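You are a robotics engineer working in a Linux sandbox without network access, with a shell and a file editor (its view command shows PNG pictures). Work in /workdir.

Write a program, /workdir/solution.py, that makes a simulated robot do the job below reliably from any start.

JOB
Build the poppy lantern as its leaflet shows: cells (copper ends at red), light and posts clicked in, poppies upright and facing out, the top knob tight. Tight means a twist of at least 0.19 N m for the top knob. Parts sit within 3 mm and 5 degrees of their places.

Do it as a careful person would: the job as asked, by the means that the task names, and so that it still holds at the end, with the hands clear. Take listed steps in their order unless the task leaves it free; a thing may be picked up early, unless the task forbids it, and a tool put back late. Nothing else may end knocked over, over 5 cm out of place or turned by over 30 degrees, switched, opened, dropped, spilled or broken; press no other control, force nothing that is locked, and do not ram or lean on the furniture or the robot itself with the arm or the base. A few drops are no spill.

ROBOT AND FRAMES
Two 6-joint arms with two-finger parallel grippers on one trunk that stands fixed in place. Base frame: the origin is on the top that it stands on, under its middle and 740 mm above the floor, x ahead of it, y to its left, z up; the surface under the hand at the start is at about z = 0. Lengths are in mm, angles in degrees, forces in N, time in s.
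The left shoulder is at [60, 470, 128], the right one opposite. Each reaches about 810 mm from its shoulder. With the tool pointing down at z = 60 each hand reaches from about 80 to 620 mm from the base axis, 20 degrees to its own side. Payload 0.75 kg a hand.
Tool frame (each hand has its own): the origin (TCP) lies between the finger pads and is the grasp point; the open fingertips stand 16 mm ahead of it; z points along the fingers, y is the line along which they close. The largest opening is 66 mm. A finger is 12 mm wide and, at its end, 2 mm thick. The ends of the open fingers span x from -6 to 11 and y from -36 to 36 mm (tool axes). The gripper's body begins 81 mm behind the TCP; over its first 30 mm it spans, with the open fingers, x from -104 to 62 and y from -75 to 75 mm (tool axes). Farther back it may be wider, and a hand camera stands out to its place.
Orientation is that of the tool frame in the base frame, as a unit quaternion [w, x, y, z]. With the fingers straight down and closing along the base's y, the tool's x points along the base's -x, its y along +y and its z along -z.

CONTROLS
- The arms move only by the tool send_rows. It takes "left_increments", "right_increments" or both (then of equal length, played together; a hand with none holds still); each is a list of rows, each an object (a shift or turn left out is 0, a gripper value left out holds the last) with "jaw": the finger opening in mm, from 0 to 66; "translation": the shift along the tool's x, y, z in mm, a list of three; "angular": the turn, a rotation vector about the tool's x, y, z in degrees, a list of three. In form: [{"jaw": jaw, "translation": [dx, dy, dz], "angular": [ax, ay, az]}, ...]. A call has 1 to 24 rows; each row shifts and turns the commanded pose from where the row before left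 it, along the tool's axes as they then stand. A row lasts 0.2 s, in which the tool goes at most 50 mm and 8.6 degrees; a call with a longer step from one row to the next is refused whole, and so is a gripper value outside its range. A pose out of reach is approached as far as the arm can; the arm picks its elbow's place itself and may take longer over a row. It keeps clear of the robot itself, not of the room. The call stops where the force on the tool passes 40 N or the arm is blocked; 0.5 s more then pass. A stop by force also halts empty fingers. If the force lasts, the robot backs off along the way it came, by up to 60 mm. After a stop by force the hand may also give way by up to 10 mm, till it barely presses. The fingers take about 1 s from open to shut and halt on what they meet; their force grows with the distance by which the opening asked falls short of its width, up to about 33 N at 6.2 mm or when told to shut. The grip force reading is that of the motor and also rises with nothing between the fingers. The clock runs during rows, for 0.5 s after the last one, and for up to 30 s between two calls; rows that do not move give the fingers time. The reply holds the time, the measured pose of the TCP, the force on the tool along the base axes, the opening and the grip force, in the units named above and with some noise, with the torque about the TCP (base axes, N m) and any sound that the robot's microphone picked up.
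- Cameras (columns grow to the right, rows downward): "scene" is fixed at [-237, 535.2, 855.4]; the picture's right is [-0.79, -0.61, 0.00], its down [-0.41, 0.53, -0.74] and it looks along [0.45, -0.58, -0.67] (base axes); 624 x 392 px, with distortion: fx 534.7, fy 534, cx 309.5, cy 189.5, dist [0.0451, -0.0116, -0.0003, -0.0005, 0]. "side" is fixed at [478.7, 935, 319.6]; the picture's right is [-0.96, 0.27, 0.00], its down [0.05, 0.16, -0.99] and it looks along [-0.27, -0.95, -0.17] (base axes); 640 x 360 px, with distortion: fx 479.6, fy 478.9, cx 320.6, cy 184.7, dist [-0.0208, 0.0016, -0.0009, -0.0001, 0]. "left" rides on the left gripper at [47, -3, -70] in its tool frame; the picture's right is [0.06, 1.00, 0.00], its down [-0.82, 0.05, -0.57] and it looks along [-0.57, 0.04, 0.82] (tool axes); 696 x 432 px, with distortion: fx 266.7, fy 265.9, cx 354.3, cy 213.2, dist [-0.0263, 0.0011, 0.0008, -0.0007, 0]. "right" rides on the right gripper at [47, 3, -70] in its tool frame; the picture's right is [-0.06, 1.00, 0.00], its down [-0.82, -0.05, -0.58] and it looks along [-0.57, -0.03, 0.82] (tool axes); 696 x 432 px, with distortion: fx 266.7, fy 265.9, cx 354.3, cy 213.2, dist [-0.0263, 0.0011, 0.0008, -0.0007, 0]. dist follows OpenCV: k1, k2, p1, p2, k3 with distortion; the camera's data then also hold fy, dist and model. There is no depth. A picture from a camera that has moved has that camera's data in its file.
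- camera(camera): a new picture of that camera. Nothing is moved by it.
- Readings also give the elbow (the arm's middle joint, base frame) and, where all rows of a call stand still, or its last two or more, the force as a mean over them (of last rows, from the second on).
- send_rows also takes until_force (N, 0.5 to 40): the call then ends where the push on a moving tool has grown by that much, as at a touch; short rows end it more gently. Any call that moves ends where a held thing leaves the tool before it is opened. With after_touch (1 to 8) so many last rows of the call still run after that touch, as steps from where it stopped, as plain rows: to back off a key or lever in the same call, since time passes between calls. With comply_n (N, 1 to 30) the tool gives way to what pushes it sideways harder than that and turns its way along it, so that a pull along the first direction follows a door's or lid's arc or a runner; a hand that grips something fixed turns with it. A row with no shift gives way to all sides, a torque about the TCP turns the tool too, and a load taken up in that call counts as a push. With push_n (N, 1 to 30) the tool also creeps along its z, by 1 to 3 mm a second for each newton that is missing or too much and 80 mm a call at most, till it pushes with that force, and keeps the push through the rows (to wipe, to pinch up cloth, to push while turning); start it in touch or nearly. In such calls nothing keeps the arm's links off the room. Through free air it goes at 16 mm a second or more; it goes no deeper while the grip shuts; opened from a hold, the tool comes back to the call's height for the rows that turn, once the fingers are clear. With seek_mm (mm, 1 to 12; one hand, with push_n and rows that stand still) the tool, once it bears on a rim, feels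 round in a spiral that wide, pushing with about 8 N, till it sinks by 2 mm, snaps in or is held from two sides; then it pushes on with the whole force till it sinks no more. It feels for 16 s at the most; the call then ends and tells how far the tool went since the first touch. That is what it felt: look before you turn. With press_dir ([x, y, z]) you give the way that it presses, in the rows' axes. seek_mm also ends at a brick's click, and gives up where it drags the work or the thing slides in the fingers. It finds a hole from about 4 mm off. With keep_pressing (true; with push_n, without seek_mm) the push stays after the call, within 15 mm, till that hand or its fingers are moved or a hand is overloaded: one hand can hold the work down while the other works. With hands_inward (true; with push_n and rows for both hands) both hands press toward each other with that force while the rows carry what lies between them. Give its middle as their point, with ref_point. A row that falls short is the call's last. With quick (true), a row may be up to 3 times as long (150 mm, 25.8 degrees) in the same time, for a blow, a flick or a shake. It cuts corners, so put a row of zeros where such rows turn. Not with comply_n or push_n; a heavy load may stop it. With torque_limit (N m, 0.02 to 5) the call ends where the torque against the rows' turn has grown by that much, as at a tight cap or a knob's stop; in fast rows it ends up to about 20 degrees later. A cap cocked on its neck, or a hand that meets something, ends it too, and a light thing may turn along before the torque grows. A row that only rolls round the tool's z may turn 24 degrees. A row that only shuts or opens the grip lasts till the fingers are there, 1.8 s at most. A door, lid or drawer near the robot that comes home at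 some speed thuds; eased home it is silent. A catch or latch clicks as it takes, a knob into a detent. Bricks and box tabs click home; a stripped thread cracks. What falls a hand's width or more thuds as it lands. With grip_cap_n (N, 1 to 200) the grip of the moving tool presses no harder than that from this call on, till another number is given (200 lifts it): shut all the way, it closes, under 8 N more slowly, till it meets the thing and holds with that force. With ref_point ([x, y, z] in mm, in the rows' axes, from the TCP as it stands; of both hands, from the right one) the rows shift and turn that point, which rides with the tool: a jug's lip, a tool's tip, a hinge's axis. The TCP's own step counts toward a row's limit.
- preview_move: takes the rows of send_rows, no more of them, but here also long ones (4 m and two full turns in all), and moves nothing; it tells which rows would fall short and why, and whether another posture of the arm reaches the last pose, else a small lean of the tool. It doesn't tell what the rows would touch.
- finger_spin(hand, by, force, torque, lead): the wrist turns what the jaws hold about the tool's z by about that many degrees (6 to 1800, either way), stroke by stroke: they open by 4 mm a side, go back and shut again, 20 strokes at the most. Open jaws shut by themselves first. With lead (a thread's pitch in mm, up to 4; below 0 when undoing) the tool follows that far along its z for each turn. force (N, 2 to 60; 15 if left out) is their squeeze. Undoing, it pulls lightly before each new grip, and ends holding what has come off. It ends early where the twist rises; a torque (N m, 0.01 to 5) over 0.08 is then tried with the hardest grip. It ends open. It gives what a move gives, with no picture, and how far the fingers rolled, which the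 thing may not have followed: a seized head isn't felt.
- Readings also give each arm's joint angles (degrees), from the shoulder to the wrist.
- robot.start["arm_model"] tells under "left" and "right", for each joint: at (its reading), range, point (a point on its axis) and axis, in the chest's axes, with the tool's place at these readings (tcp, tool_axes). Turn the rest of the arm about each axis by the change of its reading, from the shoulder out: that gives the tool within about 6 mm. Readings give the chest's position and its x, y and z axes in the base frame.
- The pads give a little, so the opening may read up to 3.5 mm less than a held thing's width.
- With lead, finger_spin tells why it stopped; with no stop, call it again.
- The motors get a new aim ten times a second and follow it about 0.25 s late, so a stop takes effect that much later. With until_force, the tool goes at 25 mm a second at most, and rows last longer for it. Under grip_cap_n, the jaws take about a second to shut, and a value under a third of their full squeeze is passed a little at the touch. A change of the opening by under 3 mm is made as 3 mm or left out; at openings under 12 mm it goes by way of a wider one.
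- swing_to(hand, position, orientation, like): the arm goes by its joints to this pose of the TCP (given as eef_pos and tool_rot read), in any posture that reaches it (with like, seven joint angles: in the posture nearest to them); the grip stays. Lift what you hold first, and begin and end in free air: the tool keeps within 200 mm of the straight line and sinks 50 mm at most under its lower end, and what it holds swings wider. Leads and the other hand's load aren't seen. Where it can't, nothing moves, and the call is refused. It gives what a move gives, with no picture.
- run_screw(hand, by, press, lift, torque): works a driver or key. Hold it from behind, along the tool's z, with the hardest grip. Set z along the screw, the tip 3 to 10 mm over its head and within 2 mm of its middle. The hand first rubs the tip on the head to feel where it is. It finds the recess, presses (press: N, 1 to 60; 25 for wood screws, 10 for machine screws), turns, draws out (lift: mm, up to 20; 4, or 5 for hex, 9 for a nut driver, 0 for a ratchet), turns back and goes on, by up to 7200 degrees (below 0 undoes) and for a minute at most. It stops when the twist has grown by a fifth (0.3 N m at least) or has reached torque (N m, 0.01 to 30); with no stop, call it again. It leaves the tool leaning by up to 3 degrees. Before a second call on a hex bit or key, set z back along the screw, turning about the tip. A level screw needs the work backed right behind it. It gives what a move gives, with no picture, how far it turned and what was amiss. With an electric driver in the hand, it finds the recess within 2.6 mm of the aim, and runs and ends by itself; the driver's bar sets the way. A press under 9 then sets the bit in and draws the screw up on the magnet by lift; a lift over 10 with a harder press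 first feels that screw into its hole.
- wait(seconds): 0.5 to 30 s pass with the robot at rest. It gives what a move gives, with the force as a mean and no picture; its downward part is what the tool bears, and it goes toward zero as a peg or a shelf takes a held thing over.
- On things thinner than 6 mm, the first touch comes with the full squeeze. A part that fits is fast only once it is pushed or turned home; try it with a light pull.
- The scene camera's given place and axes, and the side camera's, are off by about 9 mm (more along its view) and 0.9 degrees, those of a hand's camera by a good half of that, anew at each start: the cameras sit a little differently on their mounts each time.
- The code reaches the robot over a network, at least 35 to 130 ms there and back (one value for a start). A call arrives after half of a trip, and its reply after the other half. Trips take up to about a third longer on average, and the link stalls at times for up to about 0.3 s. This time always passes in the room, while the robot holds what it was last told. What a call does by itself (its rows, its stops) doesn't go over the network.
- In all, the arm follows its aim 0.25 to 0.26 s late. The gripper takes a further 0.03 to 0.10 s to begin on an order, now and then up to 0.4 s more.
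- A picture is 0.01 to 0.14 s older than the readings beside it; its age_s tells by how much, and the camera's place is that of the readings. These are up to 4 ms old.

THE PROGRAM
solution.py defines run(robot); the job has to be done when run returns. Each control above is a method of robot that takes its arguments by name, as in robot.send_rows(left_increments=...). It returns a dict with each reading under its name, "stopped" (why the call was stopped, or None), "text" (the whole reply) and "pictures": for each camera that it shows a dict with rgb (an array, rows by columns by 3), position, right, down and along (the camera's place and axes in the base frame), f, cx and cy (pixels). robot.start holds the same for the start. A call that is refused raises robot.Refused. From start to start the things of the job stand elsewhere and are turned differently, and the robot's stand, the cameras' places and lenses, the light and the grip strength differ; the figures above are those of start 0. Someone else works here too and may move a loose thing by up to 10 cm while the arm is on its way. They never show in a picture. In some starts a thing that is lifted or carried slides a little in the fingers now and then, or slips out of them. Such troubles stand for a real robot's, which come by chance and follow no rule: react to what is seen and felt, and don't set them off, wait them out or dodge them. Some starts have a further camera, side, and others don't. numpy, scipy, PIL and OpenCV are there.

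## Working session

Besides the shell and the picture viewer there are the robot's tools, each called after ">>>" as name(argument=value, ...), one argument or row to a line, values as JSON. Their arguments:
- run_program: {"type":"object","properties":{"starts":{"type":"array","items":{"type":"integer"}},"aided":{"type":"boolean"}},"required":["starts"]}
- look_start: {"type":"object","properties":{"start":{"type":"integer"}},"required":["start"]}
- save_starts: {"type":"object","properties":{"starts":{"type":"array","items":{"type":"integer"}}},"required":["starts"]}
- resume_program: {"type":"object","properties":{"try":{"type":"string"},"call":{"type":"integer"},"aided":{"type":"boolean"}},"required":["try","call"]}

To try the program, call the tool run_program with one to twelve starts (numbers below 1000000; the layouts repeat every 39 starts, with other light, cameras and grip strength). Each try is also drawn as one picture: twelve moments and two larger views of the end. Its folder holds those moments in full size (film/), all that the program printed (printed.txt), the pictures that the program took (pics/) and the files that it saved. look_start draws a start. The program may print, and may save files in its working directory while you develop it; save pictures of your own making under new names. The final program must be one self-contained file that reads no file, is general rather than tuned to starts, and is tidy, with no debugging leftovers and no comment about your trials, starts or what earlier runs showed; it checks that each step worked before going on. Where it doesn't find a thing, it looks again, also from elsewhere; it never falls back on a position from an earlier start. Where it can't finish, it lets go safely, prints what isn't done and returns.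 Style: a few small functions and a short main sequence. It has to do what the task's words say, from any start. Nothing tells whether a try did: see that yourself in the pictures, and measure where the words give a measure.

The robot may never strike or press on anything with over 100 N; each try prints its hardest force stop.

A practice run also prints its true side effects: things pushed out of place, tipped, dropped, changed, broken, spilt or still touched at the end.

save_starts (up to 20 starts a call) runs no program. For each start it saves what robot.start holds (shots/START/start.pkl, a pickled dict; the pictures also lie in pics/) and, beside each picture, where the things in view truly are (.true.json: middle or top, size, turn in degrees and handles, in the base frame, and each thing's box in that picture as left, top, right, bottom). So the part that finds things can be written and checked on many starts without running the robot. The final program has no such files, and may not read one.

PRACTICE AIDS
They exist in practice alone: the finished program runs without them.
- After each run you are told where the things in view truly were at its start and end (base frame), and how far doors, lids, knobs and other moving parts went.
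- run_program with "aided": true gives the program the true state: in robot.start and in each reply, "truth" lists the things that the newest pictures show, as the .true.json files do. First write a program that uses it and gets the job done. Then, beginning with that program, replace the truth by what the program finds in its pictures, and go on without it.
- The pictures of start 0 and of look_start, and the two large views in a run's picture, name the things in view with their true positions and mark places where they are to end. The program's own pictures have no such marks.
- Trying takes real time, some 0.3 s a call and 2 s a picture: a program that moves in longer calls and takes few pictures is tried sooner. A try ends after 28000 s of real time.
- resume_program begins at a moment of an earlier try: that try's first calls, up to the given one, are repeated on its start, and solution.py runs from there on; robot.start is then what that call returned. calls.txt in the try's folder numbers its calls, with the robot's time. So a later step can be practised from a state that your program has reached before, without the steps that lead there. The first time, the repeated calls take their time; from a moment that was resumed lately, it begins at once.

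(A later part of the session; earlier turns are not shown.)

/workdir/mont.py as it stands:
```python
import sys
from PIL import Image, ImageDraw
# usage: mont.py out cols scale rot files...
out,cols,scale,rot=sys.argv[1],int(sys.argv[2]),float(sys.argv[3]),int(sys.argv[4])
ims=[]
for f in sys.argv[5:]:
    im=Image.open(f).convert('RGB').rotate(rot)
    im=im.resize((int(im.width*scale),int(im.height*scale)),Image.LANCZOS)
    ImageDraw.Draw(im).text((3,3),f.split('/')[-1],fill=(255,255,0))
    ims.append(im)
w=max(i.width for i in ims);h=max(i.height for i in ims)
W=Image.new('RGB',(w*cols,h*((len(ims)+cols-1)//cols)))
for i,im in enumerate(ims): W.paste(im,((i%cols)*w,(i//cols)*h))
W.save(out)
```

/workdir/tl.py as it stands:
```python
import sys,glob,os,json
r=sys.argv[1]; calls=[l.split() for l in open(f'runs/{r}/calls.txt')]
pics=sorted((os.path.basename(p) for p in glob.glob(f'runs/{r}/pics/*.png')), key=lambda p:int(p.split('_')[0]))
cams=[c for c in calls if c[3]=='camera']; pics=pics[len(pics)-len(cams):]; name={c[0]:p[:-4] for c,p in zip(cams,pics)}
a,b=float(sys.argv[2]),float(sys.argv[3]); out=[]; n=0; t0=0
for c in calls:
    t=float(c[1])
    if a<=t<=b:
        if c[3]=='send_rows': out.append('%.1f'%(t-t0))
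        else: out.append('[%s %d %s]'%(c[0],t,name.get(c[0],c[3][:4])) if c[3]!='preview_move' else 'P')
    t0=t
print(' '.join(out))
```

>>> run_program(
  starts=[244,245,246,247,248,249,250,251,252,253,254,255],
)

```text
start 244: the program ran to its end; ended at 1848 s after 980 calls; force stops 0; side effects: none; picture: runs/058_start244/film.png
truly, at the start (base frame, mm): lantern base middle [237.0, -47.0, 21.0], turned 42.0 degrees; poppy pane middle [266.0, 160.0, 52.0], turned -114.0 degrees; poppy pane middle [299.0, 145.0, 52.0], turned -114.0 degrees; poppy pane middle [336.0, 129.0, 52.0], turned -114.0 degrees; poppy pane middle [369.0, 114.0, 52.0], turned -114.0 degrees; top frame middle [435.0, -261.0, 24.0], turned -101.0 degrees; lantern roof middle [414.0, -29.0, 19.0], turned -78.0 degrees; lantern cell middle [239.0, -190.0, 17.0], turned -90.0 degrees; lantern cell middle [282.0, -190.0, 17.0], turned -90.0 degrees; light stick middle [184.0, -374.0, 10.0], turned -68.0 degrees; grooved post middle [330.0, -166.0, 65.0], turned -90.0 degrees; grooved post middle [330.0, -205.0, 65.0], turned -90.0 degrees; grooved post middle [330.0, -244.0, 65.0], turned -90.0 degrees; grooved post middle [330.0, -283.0, 65.0], turned -90.0 degrees; top knob middle [435.0, 107.0, 15.0], turned -47.0 degrees; panel rack middle [318.0, 137.0, 10.0], turned -114.0 degrees
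truly, at the end (base frame, mm): lantern base middle [236.0, -48.0, 21.0], turned 42.0 degrees; poppy pane middle [202.0, -79.0, 74.0], turned -48.0 degrees; poppy pane middle [205.0, -14.0, 74.0], turned -138.0 degrees; poppy pane middle [267.0, -81.0, 74.0], turned 42.0 degrees; poppy pane middle [270.0, -18.0, 74.0], turned 132.0 degrees; top frame middle [236.0, -48.0, 146.0], turned -49.0 degrees; lantern roof middle [237.0, -48.0, 145.0], turned -49.0 degrees; lantern cell middle [219.0, -28.0, 37.0], turned 42.0 degrees; lantern cell middle [253.0, -67.0, 38.0], turned 42.0 degrees; light stick middle [236.0, -48.0, 52.0], turned 132.0 degrees; grooved post middle [171.0, -44.0, 73.0], turned -138.0 degrees; grooved post middle [240.0, 17.0, 73.0], turned -138.0 degrees; grooved post middle [232.0, -113.0, 73.0], turned -138.0 degrees; grooved post middle [301.0, -51.0, 73.0], turned -48.0 degrees; top knob middle [236.0, -48.0, 178.0], turned -113.0 degrees; motor driver middle [326.0, 385.0, 22.0], turned -90.0 degrees
Done: the lantern is built.

start 245: the program ran to its end; ended at 1612 s after 860 calls; force stops 0; side effects: none; picture: runs/058_start245/film.png
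truly, at the start (base frame, mm): lantern base middle [224.0, -31.0, 21.0], turned -101.0 degrees; poppy pane middle [110.0, 151.0, 52.0], turned -85.0 degrees; poppy pane middle [146.0, 154.0, 52.0], turned -85.0 degrees; poppy pane middle [187.0, 158.0, 52.0], turned -85.0 degrees; poppy pane middle [223.0, 162.0, 52.0], turned -85.0 degrees; top frame middle [382.0, -285.0, 24.0], turned -103.0 degrees; lantern roof middle [387.0, -127.0, 19.0], turned 93.0 degrees; lantern cell middle [157.0, -155.0, 11.0], turned -8.0 degrees; lantern cell middle [233.0, -215.0, 17.0], turned 79.0 degrees; light stick middle [84.0, -77.0, 10.0], turned -140.0 degrees; grooved post middle [280.0, -166.0, 65.0], turned -90.0 degrees; grooved post middle [280.0, -205.0, 65.0], turned -90.0 degrees; grooved post middle [280.0, -244.0, 65.0], turned -90.0 degrees; grooved post middle [280.0, -283.0, 65.0], turned -90.0 degrees; top knob middle [373.0, 108.0, 15.0], turned 164.0 degrees; lantern leaflet middle [575.0, -56.0, 133.0], turned -90.0 degrees
truly, at the end (base frame, mm): lantern base middle [226.0, -25.0, 21.0], turned -99.0 degrees; poppy pane middle [219.0, -70.0, 74.0], turned -9.0 degrees; poppy pane middle [181.0, -18.0, 74.0], turned -99.0 degrees; poppy pane middle [272.0, -33.0, 74.0], turned 81.0 degrees; poppy pane middle [233.0, 20.0, 74.0], turned 171.0 degrees; top frame middle [226.0, -25.0, 146.0], turned -99.0 degrees; lantern roof middle [225.0, -24.0, 145.0], turned 80.0 degrees; lantern cell middle [252.0, -29.0, 38.0], turned -99.0 degrees; lantern cell middle [200.0, -21.0, 38.0], turned -99.0 degrees; light stick middle [226.0, -25.0, 52.0], turned -9.0 degrees; grooved post middle [279.0, 13.0, 73.0], turned -99.0 degrees; grooved post middle [264.0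, -78.0, 73.0], turned -99.0 degrees; grooved post middle [174.0, -64.0, 73.0], turned -99.0 degrees; grooved post middle [188.0, 27.0, 73.0], turned -99.0 degrees; top knob middle [226.0, -25.0, 178.0], turned 111.0 degrees; motor driver middle [276.0, 385.0, 22.0], turned -90.0 degrees
Done: the lantern is built.

start 246: the program ran to its end; ended at 1466 s after 779 calls; force stops 0; side effects: none; picture: runs/058_start246/film.png
truly, at the start (base frame, mm): lantern base middle [251.0, -75.0, 21.0], turned -96.0 degrees; poppy pane middle [214.0, 114.0, 52.0], turned -89.0 degrees; poppy pane middle [250.0, 115.0, 52.0], turned -89.0 degrees; poppy pane middle [290.0, 115.0, 52.0], turned -89.0 degrees; poppy pane middle [326.0, 116.0, 52.0], turned -89.0 degrees; top frame middle [442.0, -266.0, 24.0], turned -88.0 degrees; lantern roof middle [436.0, -110.0, 19.0], turned -94.0 degrees; lantern cell middle [120.0, -248.0, 7.0], turned -141.0 degrees; lantern cell middle [275.0, -171.0, 7.0], turned 3.0 degrees; light stick middle [364.0, -393.0, 10.0], turned 1.0 degrees; grooved post middle [330.0, -216.0, 65.0], turned -90.0 degrees; grooved post middle [330.0, -255.0, 65.0], turned -90.0 degrees; grooved post middle [330.0, -294.0, 65.0], turned -90.0 degrees; grooved post middle [330.0, -333.0, 65.0], turned -90.0 degrees; top knob middle [378.0, 51.0, 15.0], turned -153.0 degrees; spacer sleeve middle [410.0, 456.0, 26.0], turned 90.0 degrees
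truly, at the end (base frame, mm): lantern base middle [251.0, -75.0, 21.0], turned -96.0 degrees; poppy pane middle [246.0, -120.0, 74.0], turned -6.0 degrees; poppy pane middle [206.0, -70.0, 74.0], turned -96.0 degrees; poppy pane middle [256.0, -29.0, 74.0], turned 174.0 degrees; poppy pane middle [297.0, -79.0, 74.0], turned 84.0 degrees; top frame middle [251.0, -74.0, 146.0], turned -96.0 degrees; lantern roof middle [251.0, -74.0, 145.0], turned -97.0 degrees; grooved post middle [302.0, -33.0, 73.0], turned -95.0 degrees; grooved post middle [292.0, -125.0, 73.0], turned -6.0 degrees; grooved post middle [201.0, -116.0, 73.0], turned -96.0 degrees; grooved post middle [210.0, -24.0, 73.0], turned -6.0 degrees; top knob middle [251.0, -74.0, 178.0], turned -111.0 degrees; motor driver middle [326.0, 375.0, 22.0], turned -90.0 degrees; motor driver middle [326.0, 335.0, 22.0], turned -90.0 degrees; spacer sleeve middle [410.0, 404.0, 26.0], turned 90.0 degrees; spacer sleeve middle [410.0, 456.0, 26.0], turned 90.0 degrees
Done: the lantern is built.

start 247: the program ran to its end; ended at 1525 s after 814 calls; force stops 0; side effects: none; picture: runs/058_start247/film.png
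truly, at the start (base frame, mm): lantern base middle [156.0, -38.0, 21.0], turned 52.0 degrees; poppy pane middle [215.0, 172.0, 52.0], turned -107.0 degrees; poppy pane middle [250.0, 161.0, 52.0], turned -107.0 degrees; poppy pane middle [289.0, 149.0, 52.0], turned -107.0 degrees; poppy pane middle [323.0, 139.0, 52.0], turned -107.0 degrees; top frame middle [431.0, -281.0, 24.0], turned -103.0 degrees; lantern roof middle [442.0, -73.0, 19.0], turned -101.0 degrees; lantern cell middle [193.0, -231.0, 10.0], turned 166.0 degrees; lantern cell middle [274.0, -222.0, 17.0], turned -91.0 degrees; light stick middle [311.0, -147.0, 10.0], turned -168.0 degrees; grooved post middle [322.0, -200.0, 65.0], turned -91.0 degrees; grooved post middle [321.0, -239.0, 65.0], turned -91.0 degrees; grooved post middle [321.0, -278.0, 65.0], turned -91.0 degrees; grooved post middle [320.0, -317.0, 65.0], turned -91.0 degrees; top knob middle [331.0, 43.0, 15.0], turned -52.0 degrees; panel rack middle [269.0, 155.0, 10.0], turned -107.0 degrees
truly, at the end (base frame, mm): lantern base middle [141.0, -41.0, 21.0], turned 58.0 degrees; poppy pane middle [117.0, -80.0, 74.0], turned -32.0 degrees; poppy pane middle [102.0, -16.0, 74.0], turned -122.0 degrees; poppy pane middle [181.0, -65.0, 74.0], turned 58.0 degrees; poppy pane middle [166.0, -2.0, 74.0], turned 148.0 degrees; top frame middle [141.0, -41.0, 146.0], turned -32.0 degrees; lantern roof middle [141.0, -40.0, 145.0], turned -33.0 degrees; lantern cell middle [163.0, -55.0, 38.0], turned 59.0 degrees; lantern cell middle [119.0, -27.0, 37.0], turned 57.0 degrees; light stick middle [141.0, -41.0, 52.0], turned 149.0 degrees; grooved post middle [78.0, -56.0, 73.0], turned -122.0 degrees; grooved post middle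 [126.0, 22.0, 73.0], turned -122.0 degrees; grooved post middle [156.0, -105.0, 73.0], turned -122.0 degrees; grooved post middle [204.0, -26.0, 73.0], turned -32.0 degrees; top knob middle [141.0, -41.0, 178.0], turned -48.0 degrees; motor driver middle [326.0, 385.0, 22.0], turned -90.0 degrees
Done: the lantern is built.

start 248: the program ran to its end; ended at 1819 s after 918 calls; force stops 0; side effects: none; picture: runs/058_start248/film.png
truly, at the start (base frame, mm): lantern base middle [286.0, -108.0, 21.0], turned -93.0 degrees; poppy pane middle [283.0, 98.0, 52.0], turned -101.0 degrees; poppy pane middle [319.0, 91.0, 52.0], turned -101.0 degrees; poppy pane middle [359.0, 83.0, 52.0], turned -101.0 degrees; poppy pane middle [394.0, 76.0, 52.0], turned -101.0 degrees; top frame middle [429.0, -298.0, 24.0], turned 5.0 degrees; lantern roof middle [439.0, -107.0, 19.0], turned -83.0 degrees; lantern cell middle [117.0, -214.0, 7.0], turned 82.0 degrees; lantern cell middle [257.0, -275.0, 17.0], turned -85.0 degrees; light stick middle [87.0, -81.0, 10.0], turned 176.0 degrees; grooved post middle [303.0, -247.0, 65.0], turned -85.0 degrees; grooved post middle [306.0, -286.0, 65.0], turned -85.0 degrees; grooved post middle [309.0, -325.0, 65.0], turned -85.0 degrees; grooved post middle [313.0, -364.0, 65.0], turned -85.0 degrees; top knob middle [340.0, -14.0, 15.0], turned 2.0 degrees; spacer sleeve middle [410.0, 456.0, 26.0], turned 90.0 degrees
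truly, at the end (base frame, mm): lantern base middle [286.0, -107.0, 21.0], turned -94.0 degrees; poppy pane middle [332.0, -110.0, 74.0], turned 86.0 degrees; poppy pane middle [290.0, -61.0, 74.0], turned 176.0 degrees; poppy pane middle [283.0, -153.0, 74.0], turned -4.0 degrees; poppy pane middle [240.0, -103.0, 74.0], turned -94.0 degrees; top frame middle [286.0, -107.0, 146.0], turned -5.0 degrees; lantern roof middle [285.0, -107.0, 145.0], turned -95.0 degrees; lantern cell middle [312.0, -109.0, 37.0], turned -94.0 degrees; lantern cell middle [260.0, -105.0, 37.0], turned -94.0 degrees; light stick middle [286.0, -107.0, 52.0], turned 86.0 degrees; grooved post middle [335.0, -64.0, 73.0], turned -4.0 degrees; grooved post middle [237.0, -150.0, 73.0], turned -94.0 degrees; grooved post middle [329.0, -156.0, 73.0], turned -94.0 degrees; grooved post middle [243.0, -58.0, 73.0], turned -5.0 degrees; top knob middle [286.0, -107.0, 178.0], turned 24.0 degrees; motor driver middle [326.0, 375.0, 22.0], turned -90.0 degrees
Setback: the light stick is not where it was.
Done: the lantern is built.

start 249: the program ran to its end; ended at 1365 s after 760 calls; force stops 0; side effects: none; picture: runs/058_start249/film.png
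truly, at the start (base frame, mm): lantern base middle [279.0, -141.0, 21.0], turned 19.0 degrees; poppy pane middle [272.0, 90.0, 52.0], turned -120.0 degrees; poppy pane middle [303.0, 71.0, 52.0], turned -120.0 degrees; poppy pane middle [338.0, 51.0, 52.0], turned -120.0 degrees; poppy pane middle [369.0, 32.0, 52.0], turned -120.0 degrees; top frame middle [450.0, -320.0, 24.0], turned -90.0 degrees; lantern roof middle [445.0, -165.0, 19.0], turned -90.0 degrees; lantern cell middle [130.0, -324.0, 7.0], turned 42.0 degrees; lantern cell middle [279.0, -285.0, 13.0], turned -175.0 degrees; light stick middle [99.0, -132.0, 10.0], turned -173.0 degrees; grooved post middle [351.0, -305.0, 65.0], turned -96.0 degrees; grooved post middle [347.0, -343.0, 65.0], turned -96.0 degrees; grooved post middle [343.0, -382.0, 65.0], turned -96.0 degrees; grooved post middle [340.0, -421.0, 65.0], turned -96.0 degrees; top knob middle [397.0, -45.0, 15.0], turned 94.0 degrees; spacer sleeve middle [410.0, 406.0, 26.0], turned 90.0 degrees
truly, at the end (base frame, mm): lantern base middle [278.0, -142.0, 21.0], turned 19.0 degrees; poppy pane middle [322.0, -126.0, 74.0], turned 109.0 degrees; poppy pane middle [235.0, -156.0, 74.0], turned -71.0 degrees; poppy pane middle [294.0, -184.0, 74.0], turned 19.0 degrees; poppy pane middle [264.0, -98.0, 74.0], turned -161.0 degrees; top frame middle [279.0, -141.0, 146.0], turned -71.0 degrees; lantern roof middle [279.0, -140.0, 145.0], turned -71.0 degrees; lantern cell middle [287.0, -166.0, 38.0], turned 20.0 degrees; lantern cell middle [270.0, -117.0, 37.0], turned 19.0 degrees; light stick middle [278.0, -142.0, 52.0], turned 109.0 degrees; grooved post middle [220.0, -113.0, 73.0], turned 19.0 degrees; grooved post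 middle [307.0, -83.0, 73.0], turned -71.0 degrees; grooved post middle [250.0, -200.0, 73.0], turned -161.0 degrees; grooved post middle [337.0, -170.0, 73.0], turned -71.0 degrees; top knob middle [279.0, -141.0, 178.0], turned 91.0 degrees; motor driver middle [326.0, 365.0, 22.0], turned -90.0 degrees
Done: the lantern is built.

start 250: the program ran to its end; ended at 1490 s after 784 calls; force stops 0; side effects: none; picture: runs/058_start250/film.png
truly, at the start (base frame, mm): lantern base middle [222.0, -64.0, 21.0], turned -84.0 degrees; poppy pane middle [194.0, 96.0, 52.0], turned -70.0 degrees; poppy pane middle [228.0, 109.0, 52.0], turned -70.0 degrees; poppy pane middle [266.0, 123.0, 52.0], turned -70.0 degrees; poppy pane middle [300.0, 135.0, 52.0], turned -70.0 degrees; top frame middle [398.0, -280.0, 24.0], turned -84.0 degrees; lantern roof middle [372.0, -133.0, 19.0], turned -87.0 degrees; lantern cell middle [19.0, -191.0, 7.0], turned 24.0 degrees; lantern cell middle [263.0, -214.0, 11.0], turned -91.0 degrees; light stick middle [302.0, -450.0, 10.0], turned -146.0 degrees; grooved post middle [293.0, -241.0, 65.0], turned -89.0 degrees; grooved post middle [293.0, -280.0, 65.0], turned -89.0 degrees; grooved post middle [294.0, -319.0, 65.0], turned -89.0 degrees; grooved post middle [294.0, -358.0, 65.0], turned -89.0 degrees; top knob middle [402.0, 65.0, 15.0], turned -132.0 degrees; spacer sleeve middle [360.0, 456.0, 26.0], turned 90.0 degrees
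truly, at the end (base frame, mm): lantern base middle [222.0, -63.0, 21.0], turned -84.0 degrees; poppy pane middle [267.0, -58.0, 74.0], turned 97.0 degrees; poppy pane middle [227.0, -108.0, 74.0], turned 6.0 degrees; poppy pane middle [177.0, -68.0, 74.0], turned -84.0 degrees; poppy pane middle [217.0, -17.0, 74.0], turned -174.0 degrees; top frame middle [222.0, -63.0, 146.0], turned -84.0 degrees; lantern roof middle [222.0, -62.0, 145.0], turned -84.0 degrees; lantern cell middle [196.0, -66.0, 37.0], turned -83.0 degrees; lantern cell middle [248.0, -60.0, 37.0], turned -84.0 degrees; light stick middle [222.0, -63.0, 52.0], turned -173.0 degrees; grooved post middle [263.0, -12.0, 73.0], turned 6.0 degrees; grooved post middle [273.0, -104.0, 73.0], turned -83.0 degrees; grooved post middle [181.0, -114.0, 73.0], turned -84.0 degrees; grooved post middle [171.0, -23.0, 73.0], turned -84.0 degrees; top knob middle [222.0, -63.0, 178.0], turned -145.0 degrees; motor driver middle [276.0, 415.0, 22.0], turned -90.0 degrees
Done: the lantern is built.

start 251: the program ran to its end; ended at 1889 s after 945 calls; force stops 0; side effects: none; picture: runs/058_start251/film.png
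truly, at the start (base frame, mm): lantern base middle [186.0, -29.0, 21.0], turned 104.0 degrees; poppy pane middle [179.0, 136.0, 52.0], turned -101.0 degrees; poppy pane middle [214.0, 129.0, 52.0], turned -101.0 degrees; poppy pane middle [254.0, 121.0, 52.0], turned -101.0 degrees; poppy pane middle [290.0, 114.0, 52.0], turned -101.0 degrees; top frame middle [357.0, -230.0, 24.0], turned -92.0 degrees; lantern roof middle [354.0, -49.0, 19.0], turned -99.0 degrees; lantern cell middle [173.0, -120.0, 7.0], turned -167.0 degrees; lantern cell middle [192.0, -234.0, 16.0], turned -91.0 degrees; light stick middle [25.0, -118.0, 10.0], turned -175.0 degrees; grooved post middle [241.0, -186.0, 65.0], turned -94.0 degrees; grooved post middle [238.0, -225.0, 65.0], turned -94.0 degrees; grooved post middle [236.0, -263.0, 65.0], turned -94.0 degrees; grooved post middle [233.0, -302.0, 65.0], turned -94.0 degrees; top knob middle [345.0, 192.0, 15.0], turned -145.0 degrees; panel rack middle [234.0, 125.0, 10.0], turned -101.0 degrees
truly, at the end (base frame, mm): lantern base middle [184.0, -28.0, 21.0], turned 101.0 degrees; poppy pane middle [139.0, -37.0, 74.0], turned -79.0 degrees; poppy pane middle [175.0, 17.0, 74.0], turned -169.0 degrees; poppy pane middle [229.0, -20.0, 74.0], turned 101.0 degrees; top frame middle [184.0, -28.0, 146.0], turned -79.0 degrees; lantern roof middle [184.0, -27.0, 145.0], turned -80.0 degrees; grooved post middle [220.0, 26.0, 73.0], turned -79.0 degrees; grooved post middle [238.0, -65.0, 73.0], turned -79.0 degrees; grooved post middle [147.0, -82.0, 73.0], turned -79.0 degrees; grooved post middle [130.0, 8.0, 73.0], turned -79.0 degrees; top knob middle [184.0, -28.0, 178.0], turned -139.0 degrees; motor driver middle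 [276.0, 425.0, 22.0], turned -90.0 degrees; motor driver middle [276.0, 385.0, 22.0], turned -90.0 degrees; spacer sleeve middle [360.0, 454.0, 26.0], turned 90.0 degrees; motor driver middle [276.0, 465.0, 22.0], turned -90.0 degrees; motor driver middle [276.0, 345.0, 22.0], turned -90.0 degrees
Done: the lantern is built.

start 252: the program ran to its end; ended at 1554 s after 803 calls; force stops 0; side effects: none; picture: runs/058_start252/film.png
truly, at the start (base frame, mm): lantern base middle [250.0, -97.0, 21.0], turned -176.0 degrees; poppy pane middle [136.0, 117.0, 52.0], turned -111.0 degrees; poppy pane middle [170.0, 104.0, 52.0], turned -111.0 degrees; poppy pane middle [208.0, 89.0, 52.0], turned -111.0 degrees; poppy pane middle [241.0, 76.0, 52.0], turned -111.0 degrees; top frame middle [442.0, -312.0, 24.0], turned -88.0 degrees; lantern roof middle [421.0, -130.0, 19.0], turned 82.0 degrees; lantern cell middle [119.0, -276.0, 7.0], turned -87.0 degrees; lantern cell middle [285.0, -261.0, 17.0], turned -90.0 degrees; light stick middle [115.0, -140.0, 10.0], turned 156.0 degrees; grooved post middle [333.0, -238.0, 65.0], turned -90.0 degrees; grooved post middle [333.0, -277.0, 65.0], turned -90.0 degrees; grooved post middle [333.0, -316.0, 65.0], turned -90.0 degrees; grooved post middle [333.0, -355.0, 65.0], turned -90.0 degrees; top knob middle [318.0, 23.0, 15.0], turned -55.0 degrees; spacer sleeve middle [410.0, 456.0, 26.0], turned 90.0 degrees
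truly, at the end (base frame, mm): lantern base middle [251.0, -96.0, 21.0], turned -176.0 degrees; poppy pane middle [205.0, -99.0, 74.0], turned -86.0 degrees; poppy pane middle [247.0, -50.0, 74.0], turned -176.0 degrees; poppy pane middle [253.0, -141.0, 74.0], turned 4.0 degrees; poppy pane middle [296.0, -93.0, 74.0], turned 94.0 degrees; top frame middle [250.0, -96.0, 146.0], turned -87.0 degrees; lantern roof middle [251.0, -95.0, 145.0], turned 93.0 degrees; lantern cell middle [252.0, -122.0, 37.0], turned -176.0 degrees; lantern cell middle [249.0, -70.0, 38.0], turned -177.0 degrees; light stick middle [251.0, -96.0, 52.0], turned -177.0 degrees; grooved post middle [300.0, -139.0, 73.0], turned 4.0 degrees; grooved post middle [293.0, -47.0, 73.0], turned 4.0 degrees; grooved post middle [208.0, -145.0, 73.0], turned -86.0 degrees; grooved post middle [201.0, -53.0, 73.0], turned 3.0 degrees; top knob middle [250.0, -96.0, 178.0], turned -101.0 degrees; motor driver middle [326.0, 415.0, 22.0], turned -90.0 degrees
Done: the lantern is built.

start 253: the program ran to its end; ended at 1411 s after 783 calls; force stops 0; side effects: none; picture: runs/058_start253/film.png
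truly, at the start (base frame, mm): lantern base middle [271.0, -31.0, 21.0], turned -98.0 degrees; poppy pane middle [179.0, 122.0, 52.0], turned -86.0 degrees; poppy pane middle [215.0, 125.0, 52.0], turned -86.0 degrees; poppy pane middle [256.0, 127.0, 52.0], turned -86.0 degrees; poppy pane middle [292.0, 130.0, 52.0], turned -86.0 degrees; top frame middle [447.0, -198.0, 24.0], turned -174.0 degrees; lantern roof middle [436.0, -53.0, 19.0], turned -83.0 degrees; lantern cell middle [114.0, -133.0, 7.0], turned -18.0 degrees; lantern cell middle [285.0, -199.0, 16.0], turned -102.0 degrees; light stick middle [194.0, -263.0, 11.0], turned 0.0 degrees; grooved post middle [330.0, -166.0, 65.0], turned -90.0 degrees; grooved post middle [330.0, -205.0, 65.0], turned -90.0 degrees; grooved post middle [330.0, -244.0, 65.0], turned -90.0 degrees; grooved post middle [330.0, -283.0, 65.0], turned -90.0 degrees; top knob middle [438.0, 92.0, 15.0], turned -105.0 degrees; panel rack middle [236.0, 126.0, 10.0], turned -86.0 degrees
truly, at the end (base frame, mm): lantern base middle [272.0, -31.0, 21.0], turned -98.0 degrees; poppy pane middle [265.0, -76.0, 74.0], turned -8.0 degrees; poppy pane middle [278.0, 15.0, 74.0], turned 172.0 degrees; poppy pane middle [317.0, -37.0, 74.0], turned 82.0 degrees; poppy pane middle [226.0, -24.0, 74.0], turned -98.0 degrees; top frame middle [271.0, -30.0, 146.0], turned 171.0 degrees; lantern roof middle [271.0, -30.0, 145.0], turned -99.0 degrees; lantern cell middle [297.0, -34.0, 37.0], turned -98.0 degrees; light stick middle [272.0, -31.0, 52.0], turned 170.0 degrees; grooved post middle [310.0, -83.0, 73.0], turned -99.0 degrees; grooved post middle [324.0, 8.0, 73.0], turned -9.0 degrees; grooved post middle [219.0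, -69.0, 73.0], turned -9.0 degrees; grooved post middle [233.0, 22.0, 73.0], turned -98.0 degrees; top knob middle [271.0, -30.0, 178.0], turned -162.0 degrees; motor driver middle [326.0, 425.0, 22.0], turned -90.0 degrees; motor driver middle [326.0, 465.0, 22.0], turned -90.0 degrees
Done: the lantern is built.

start 254: the program ran to its end; ended at 1744 s after 867 calls; force stops 0; side effects: none; picture: runs/058_start254/film.png
truly, at the start (base frame, mm): lantern base middle [259.0, -164.0, 21.0], turned -94.0 degrees; poppy pane middle [172.0, -14.0, 52.0], turned -65.0 degrees; poppy pane middle [205.0, 1.0, 52.0], turned -65.0 degrees; poppy pane middle [242.0, 18.0, 52.0], turned -65.0 degrees; poppy pane middle [274.0, 34.0, 52.0], turned -65.0 degrees; top frame middle [514.0, -483.0, 24.0], turned -102.0 degrees; lantern roof middle [432.0, -251.0, 19.0], turned -73.0 degrees; lantern cell middle [138.0, -287.0, 7.0], turned 75.0 degrees; lantern cell middle [255.0, -383.0, 17.0], turned -83.0 degrees; light stick middle [106.0, -180.0, 10.0], turned 61.0 degrees; grooved post middle [300.0, -354.0, 65.0], turned -83.0 degrees; grooved post middle [305.0, -393.0, 65.0], turned -83.0 degrees; grooved post middle [309.0, -431.0, 65.0], turned -83.0 degrees; grooved post middle [314.0, -470.0, 65.0], turned -83.0 degrees; top knob middle [486.0, -63.0, 15.0], turned 39.0 degrees; fan guard middle [440.0, 450.0, 5.0], turned -90.0 degrees
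truly, at the end (base frame, mm): lantern base middle [258.0, -161.0, 21.0], turned -95.0 degrees; poppy pane middle [263.0, -115.0, 74.0], turned 175.0 degrees; poppy pane middle [213.0, -156.0, 74.0], turned -95.0 degrees; poppy pane middle [255.0, -206.0, 74.0], turned -5.0 degrees; poppy pane middle [304.0, -165.0, 74.0], turned 85.0 degrees; top frame middle [258.0, -161.0, 146.0], turned -6.0 degrees; lantern roof middle [259.0, -160.0, 145.0], turned -7.0 degrees; lantern cell middle [284.0, -163.0, 37.0], turned -95.0 degrees; light stick middle [258.0, -161.0, 52.0], turned 175.0 degrees; grooved post middle [309.0, -119.0, 73.0], turned -5.0 degrees; grooved post middle [300.0, -211.0, 73.0], turned -95.0 degrees; grooved post middle [217.0, -111.0, 73.0], turned -6.0 degrees; grooved post middle [208.0, -202.0, 73.0], turned -6.0 degrees; top knob middle [258.0, -161.0, 178.0], turned 23.0 degrees; spacer sleeve middle [410.0, 356.0, 26.0], turned 90.0 degrees; parts stand middle [256.0, -417.0, 10.0], turned -83.0 degrees
Done: the lantern is built.

start 255: the program ran to its end; ended at 1569 s after 832 calls; force stops 0; side effects: none; picture: runs/058_start255/film.png
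truly, at the start (base frame, mm): lantern base middle [273.0, -133.0, 21.0], turned 139.0 degrees; poppy pane middle [194.0, 68.0, 52.0], turned -96.0 degrees; poppy pane middle [230.0, 65.0, 52.0], turned -96.0 degrees; poppy pane middle [270.0, 60.0, 52.0], turned -96.0 degrees; poppy pane middle [306.0, 56.0, 52.0], turned -96.0 degrees; top frame middle [444.0, -368.0, 24.0], turned 89.0 degrees; lantern roof middle [445.0, -182.0, 19.0], turned -90.0 degrees; lantern cell middle [227.0, -308.0, 13.0], turned -24.0 degrees; lantern cell middle [291.0, -315.0, 17.0], turned -100.0 degrees; light stick middle [152.0, -343.0, 10.0], turned -12.0 degrees; grooved post middle [343.0, -300.0, 65.0], turned -100.0 degrees; grooved post middle [336.0, -339.0, 65.0], turned -100.0 degrees; grooved post middle [329.0, -377.0, 65.0], turned -100.0 degrees; grooved post middle [322.0, -415.0, 65.0], turned -100.0 degrees; top knob middle [404.0, 82.0, 15.0], turned -49.0 degrees; spacer sleeve middle [410.0, 406.0, 26.0], turned 90.0 degrees
truly, at the end (base frame, mm): lantern base middle [273.0, -134.0, 21.0], turned 138.0 degrees; poppy pane middle [243.0, -167.0, 74.0], turned -42.0 degrees; poppy pane middle [304.0, -99.0, 74.0], turned 138.0 degrees; poppy pane middle [238.0, -103.0, 74.0], turned -132.0 degrees; poppy pane middle [307.0, -164.0, 74.0], turned 48.0 degrees; top frame middle [273.0, -133.0, 146.0], turned 138.0 degrees; lantern roof middle [272.0, -133.0, 145.0], turned -133.0 degrees; lantern cell middle [290.0, -114.0, 37.0], turned 139.0 degrees; lantern cell middle [256.0, -153.0, 37.0], turned 139.0 degrees; light stick middle [273.0, -133.0, 52.0], turned 139.0 degrees; grooved post middle [208.0, -137.0, 73.0], turned -42.0 degrees; grooved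 post middle [269.0, -69.0, 73.0], turned -131.0 degrees; grooved post middle [277.0, -198.0, 73.0], turned -42.0 degrees; grooved post middle [338.0, -130.0, 73.0], turned -132.0 degrees; top knob middle [273.0, -133.0, 178.0], turned -57.0 degrees; motor driver middle [326.0, 365.0, 22.0], turned -90.0 degrees
Setback: the right arm was halted (stopped in row 8 (right hand): the held thing left the tool; the commanded pose is now the measured one).
Done: the lantern is built.
```

```bash
cd /workdir; cat > t103.py <<'E'
import numpy as np
D = {
244: dict(b=(236,-48,42), pane=[(202,-79,-48),(205,-14,-138),(267,-81,42),(270,-18,132)], top=[(236,-48,-49),(237,-48,-49)], cell=[(219,-28,42),(253,-67,42)], post=[(171,-44),(240,17),(232,-113),(301,-51)], knob=(236,-48)),
245: dict(b=(226,-25,-99), pane=[(219,-70,-9),(181,-18,-99),(272,-33,81),(233,20,171)], top=[(226,-25,-99),(225,-24,80)], cell=[(252,-29,-99),(200,-21,-99)], post=[(279,13),(264,-78),(174,-64),(188,27)], knob=(226,-25)),
246: dict(b=(251,-75,-96), pane=[(246,-120,-6),(206,-70,-96),(256,-29,174),(297,-79,84)], top=[(251,-74,-96),(251,-74,-97)], cell=[], post=[(302,-33),(292,-125),(201,-116),(210,-24)], knob=(251,-74)),
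247: dict(b=(141,-41,58), pane=[(117,-80,-32),(102,-16,-122),(181,-65,58),(166,-2,148)], top=[(141,-41,-32),(141,-40,-33)], cell=[(163,-55,59),(119,-27,57)], post=[(78,-56),(126,22),(156,-105),(204,-26)], knob=(141,-41)),
248: dict(b=(286,-107,-94), pane=[(332,-110,86),(290,-61,176),(283,-153,-4),(240,-103,-94)], top=[(286,-107,-5),(285,-107,-95)], cell=[(312,-109,-94),(260,-105,-94)], post=[(335,-64),(237,-150),(329,-156),(243,-58)], knob=(286,-107)),
249: dict(b=(278,-142,19), pane=[(322,-126,109),(235,-156,-71),(294,-184,19),(264,-98,-161)], top=[(279,-141,-71),(279,-140,-71)], cell=[(287,-166,20),(270,-117,19)], post=[(220,-113),(307,-83),(250,-200),(337,-170)], knob=(279,-141)),
250: dict(b=(222,-63,-84), pane=[(267,-58,97),(227,-108,6),(177,-68,-84),(217,-17,-174)], top=[(222,-63,-84),(222,-62,-84)], cell=[(196,-66,-83),(248,-60,-84)], post=[(263,-12),(273,-104),(181,-114),(171,-23)], knob=(222,-63)),
251: dict(b=(184,-28,101), pane=[(139,-37,-79),(175,17,-169),(229,-20,101)], top=[(184,-28,-79),(184,-27,-80)], cell=[], post=[(220,26),(238,-65),(147,-82),(130,8)], knob=(184,-28)),
252: dict(b=(251,-96,-176), pane=[(205,-99,-86),(247,-50,-176),(253,-141,4),(296,-93,94)], top=[(250,-96,-87),(251,-95,93)], cell=[(252,-122,-176),(249,-70,-177)], post=[(300,-139),(293,-47),(208,-145),(201,-53)], knob=(250,-96)),
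253: dict(b=(272,-31,-98), pane=[(265,-76,-8),(278,15,172),(317,-37,82),(226,-24,-98)], top=[(271,-30,171),(271,-30,-99)], cell=[(297,-34,-98)], post=[(310,-83),(324,8),(219,-69),(233,22)], knob=(271,-30)),
254: dict(b=(258,-161,-95), pane=[(263,-115,175),(213,-156,-95),(255,-206,-5),(304,-165,85)], top=[(258,-161,-6),(259,-160,-7)], cell=[(284,-163,-95)], post=[(309,-119),(300,-211),(217,-111),(208,-202)], knob=(258,-161)),
255: dict(b=(273,-134,138), pane=[(243,-167,-42),(304,-99,138),(238,-103,-132),(307,-164,48)], top=[(273,-133,138),(272,-133,-133)], cell=[(290,-114,139),(256,-153,139)], post=[(208,-137),(269,-69),(277,-198),(338,-130)], knob=(273,-133)),
}
wrap = lambda a, m=360: abs((a + m/2) % m - m/2)
for s, d in D.items():
    bx, by, a = d['b']; rel = lambda p: complex(p[0]-bx, p[1]-by) * np.exp(-1j*np.radians(a))
    off = lambda p, spots: min(abs(rel(p) - z) for z in spots); Q = [1, 1j, -1, -1j]
    mm = [off(p, [46*q for q in Q]) for p in d['pane']] + [off(p, [(46+46j)*q for q in Q]) for p in d['post']] + [off(p, [26j, -26j]) for p in d['cell']] + [off(p, [0]) for p in d['top'] + [d['knob']]]
    dg = [wrap(p[2] - 90 - a - 90*round(np.angle(rel(p), deg=True)/90)) for p in d['pane']] + [wrap(p[2] - a) for p in d['cell']] + [wrap(p[2] - a, 90) for p in d['top']]
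    print(s, 'worst %.1f mm, %.0f deg' % (max(mm), max(dg)))
E
python t103.py; for s in 248 255; do grep wait runs/058_start$s/calls.txt | tr '\n' ';'; echo; done; for s in 246 251 253 254; do echo == $s; python tl.py 058_start$s 480 800 | tr ' ' '\n' | grep -E "_(left|right)\]" | tr -d ']' | tr '\n' ' '; echo; done;  python tl.py 058_start251 1780 1900
```

```text
244 worst 1.2 mm, 1 deg
245 worst 1.4 mm, 1 deg
246 worst 1.1 mm, 1 deg
247 worst 1.1 mm, 1 deg
248 worst 1.0 mm, 1 deg
249 worst 2.2 mm, 1 deg
250 worst 1.0 mm, 1 deg
251 worst 1.0 mm, 1 deg
252 worst 1.5 mm, 1 deg
253 worst 1.6 mm, 1 deg
254 worst 1.4 mm, 2 deg
255 worst 1.4 mm, 1 deg
150 311.2 s wait;153 319.3 s wait;911 1802.6 s wait;913 1805.5 s wait;
547 1092.2 s wait;551 1097.6 s wait;826 1554.2 s wait;828 1557.2 s wait;
== 246
277_right 281_right 286_right 294_left 295_right 314_left 315_right 336_right 340_right 345_right 354_left 355_right 376_right 382_right 387_right 391_left 392_right 420_left 421_right 
== 251
246_left 247_right 267_right 271_right 276_right 282_left 283_right 298_right 301_right 306_right 314_left 315_right 331_left 332_right 347_right 352_right 358_right 362_left 363_right 388_left 393_left 
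== 253
289_right 292_right 297_right 301_left 302_right 322_right 326_right 331_right 335_left 336_right 359_right 362_right 367_right 371_left 372_right 398_left 400_right 405_right 409_right 414_right 420_left 421_right 434_left 435_right 
== 254
284_right 290_right 296_right 302_left 303_right 320_left 321_right 343_left 344_right 359_left 360_right 373_right 378_right 383_right 
0.8 0.8 0.9 0.8 0.8 0.8 0.8 0.8 0.7 1.6 3.2 2.0 0.8 0.7 0.8 0.8 0.8 0.8 0.7 0.8 0.8 0.8 0.8 0.8 1.5 3.2 2.0 0.9 0.8 0.8 0.7 0.8 0.8 0.9 0.8 0.8 0.7 0.8 0.8 0.8 0.7 0.8 1.6 3.2 2.0 0.8 0.7 0.8 0.9 0.8 0.8 0.7 0.8 0.8 0.8 0.8 0.8 1.9 2.4 [927 1842 989_right] 5.3 [929 1847 991_right] 3.2 [931 1850 993_right] 5.6 5.4 3.6 [935 1865 998_right] 3.3 [937 1868 1000_right] [938 1872 wait] 1.4 [940 1875 wait] 1.6 1.2 5.4 4.4 1.2
```

```bash
cd /workdir; R=runs/058_start; python tl.py 058_start248 270 400; echo; python tl.py 058_start255 1050 1130; python mont.py v/m.png 3 0.62 180 ${R}246/pics/{354_left,355_right}.png ${R}251/pics/{362_left,363_right,993_right,998_right}.png ${R}253/pics/{335_left,336_right}.png ${R}254/pics/303_right.png
```

```text
2.5 2.5 2.6 2.5 2.6 1.3 1.2 1.1 1.2 1.1 1.2 1.1 1.1 1.2 1.1 2.0 2.8 4.4 5.5 P [149 307 179_right] [150 311 wait] 2.0 4.6 [153 319 wait] 1.4 5.4 2.3 3.8 1.2 1.1 2.0 2.6 [162 339 194_right] 3.0 [164 342 196_right] 2.2 [166 344 198_right] 2.4 [168 346 200_right] 2.6 [170 349 202_right] 5.5 5.3 1.0 [174 361 207_right] 5.5 4.0 1.1 3.0 [179 374 213_left] 2.9 [181 377 215_left] 6.0 5.3 1.2 [185 390 219_left] 5.6

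3.6 2.6 2.6 2.6 1.2 1.2 1.2 1.2 1.4 1.1 1.7 2.7 [535 1071 589_left] [536 1071 590_right] 4.2 3.0 P [540 1079 594_right] 1.8 2.6 [543 1083 597_right] 2.1 2.3 2.4 [547 1092 wait] 1.6 1.4 [550 1096 swin] [551 1097 wait] 1.4 3.4 4.4 1.2 1.2 4.8 2.0 [559 1116 613_right] 4.2 [561 1120 615_right] 3.5 [563 1124 618_right] 2.4 [565 1126 620_right]
```

View /workdir/v/m.png

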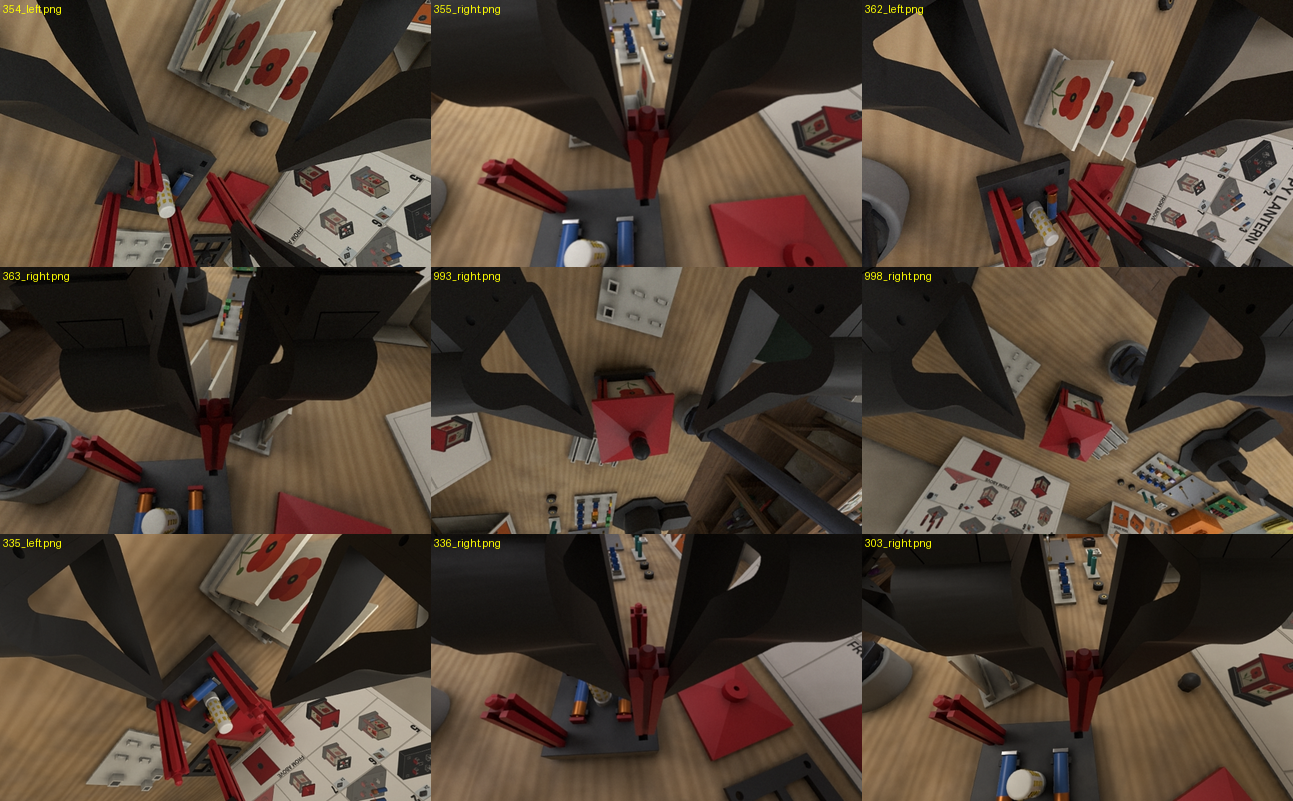

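```bash
cd /workdir; R=runs/058_start; ls ${R}248/pics | grep png | sed -n 25,60p | tr '\n' ' '; python mont.py v/m.png 3 0.62 180 ${R}248/pics/017_right.png ${R}248/pics/179_right.png ${R}248/pics/200_right.png ${R}255/pics/{597_right,613_right,618_right}.png
```

```text
071_left.png 073_left.png 079_left.png 081_left.png 083_left.png 085_left.png 090_right.png 095_right.png 100_right.png 109_left.png 110_right.png 135_right.png 138_right.png 143_right.png 150_left.png 151_right.png 179_right.png 194_right.png 196_right.png 198_right.png 200_right.png 202_right.png 207_right.png 213_left.png 215_left.png 219_left.png 224_left.png 230_right.png 234_right.png 239_right.png 243_left.png 244_right.png 269_right.png 273_right.png 278_right.png 283_left.png 
```

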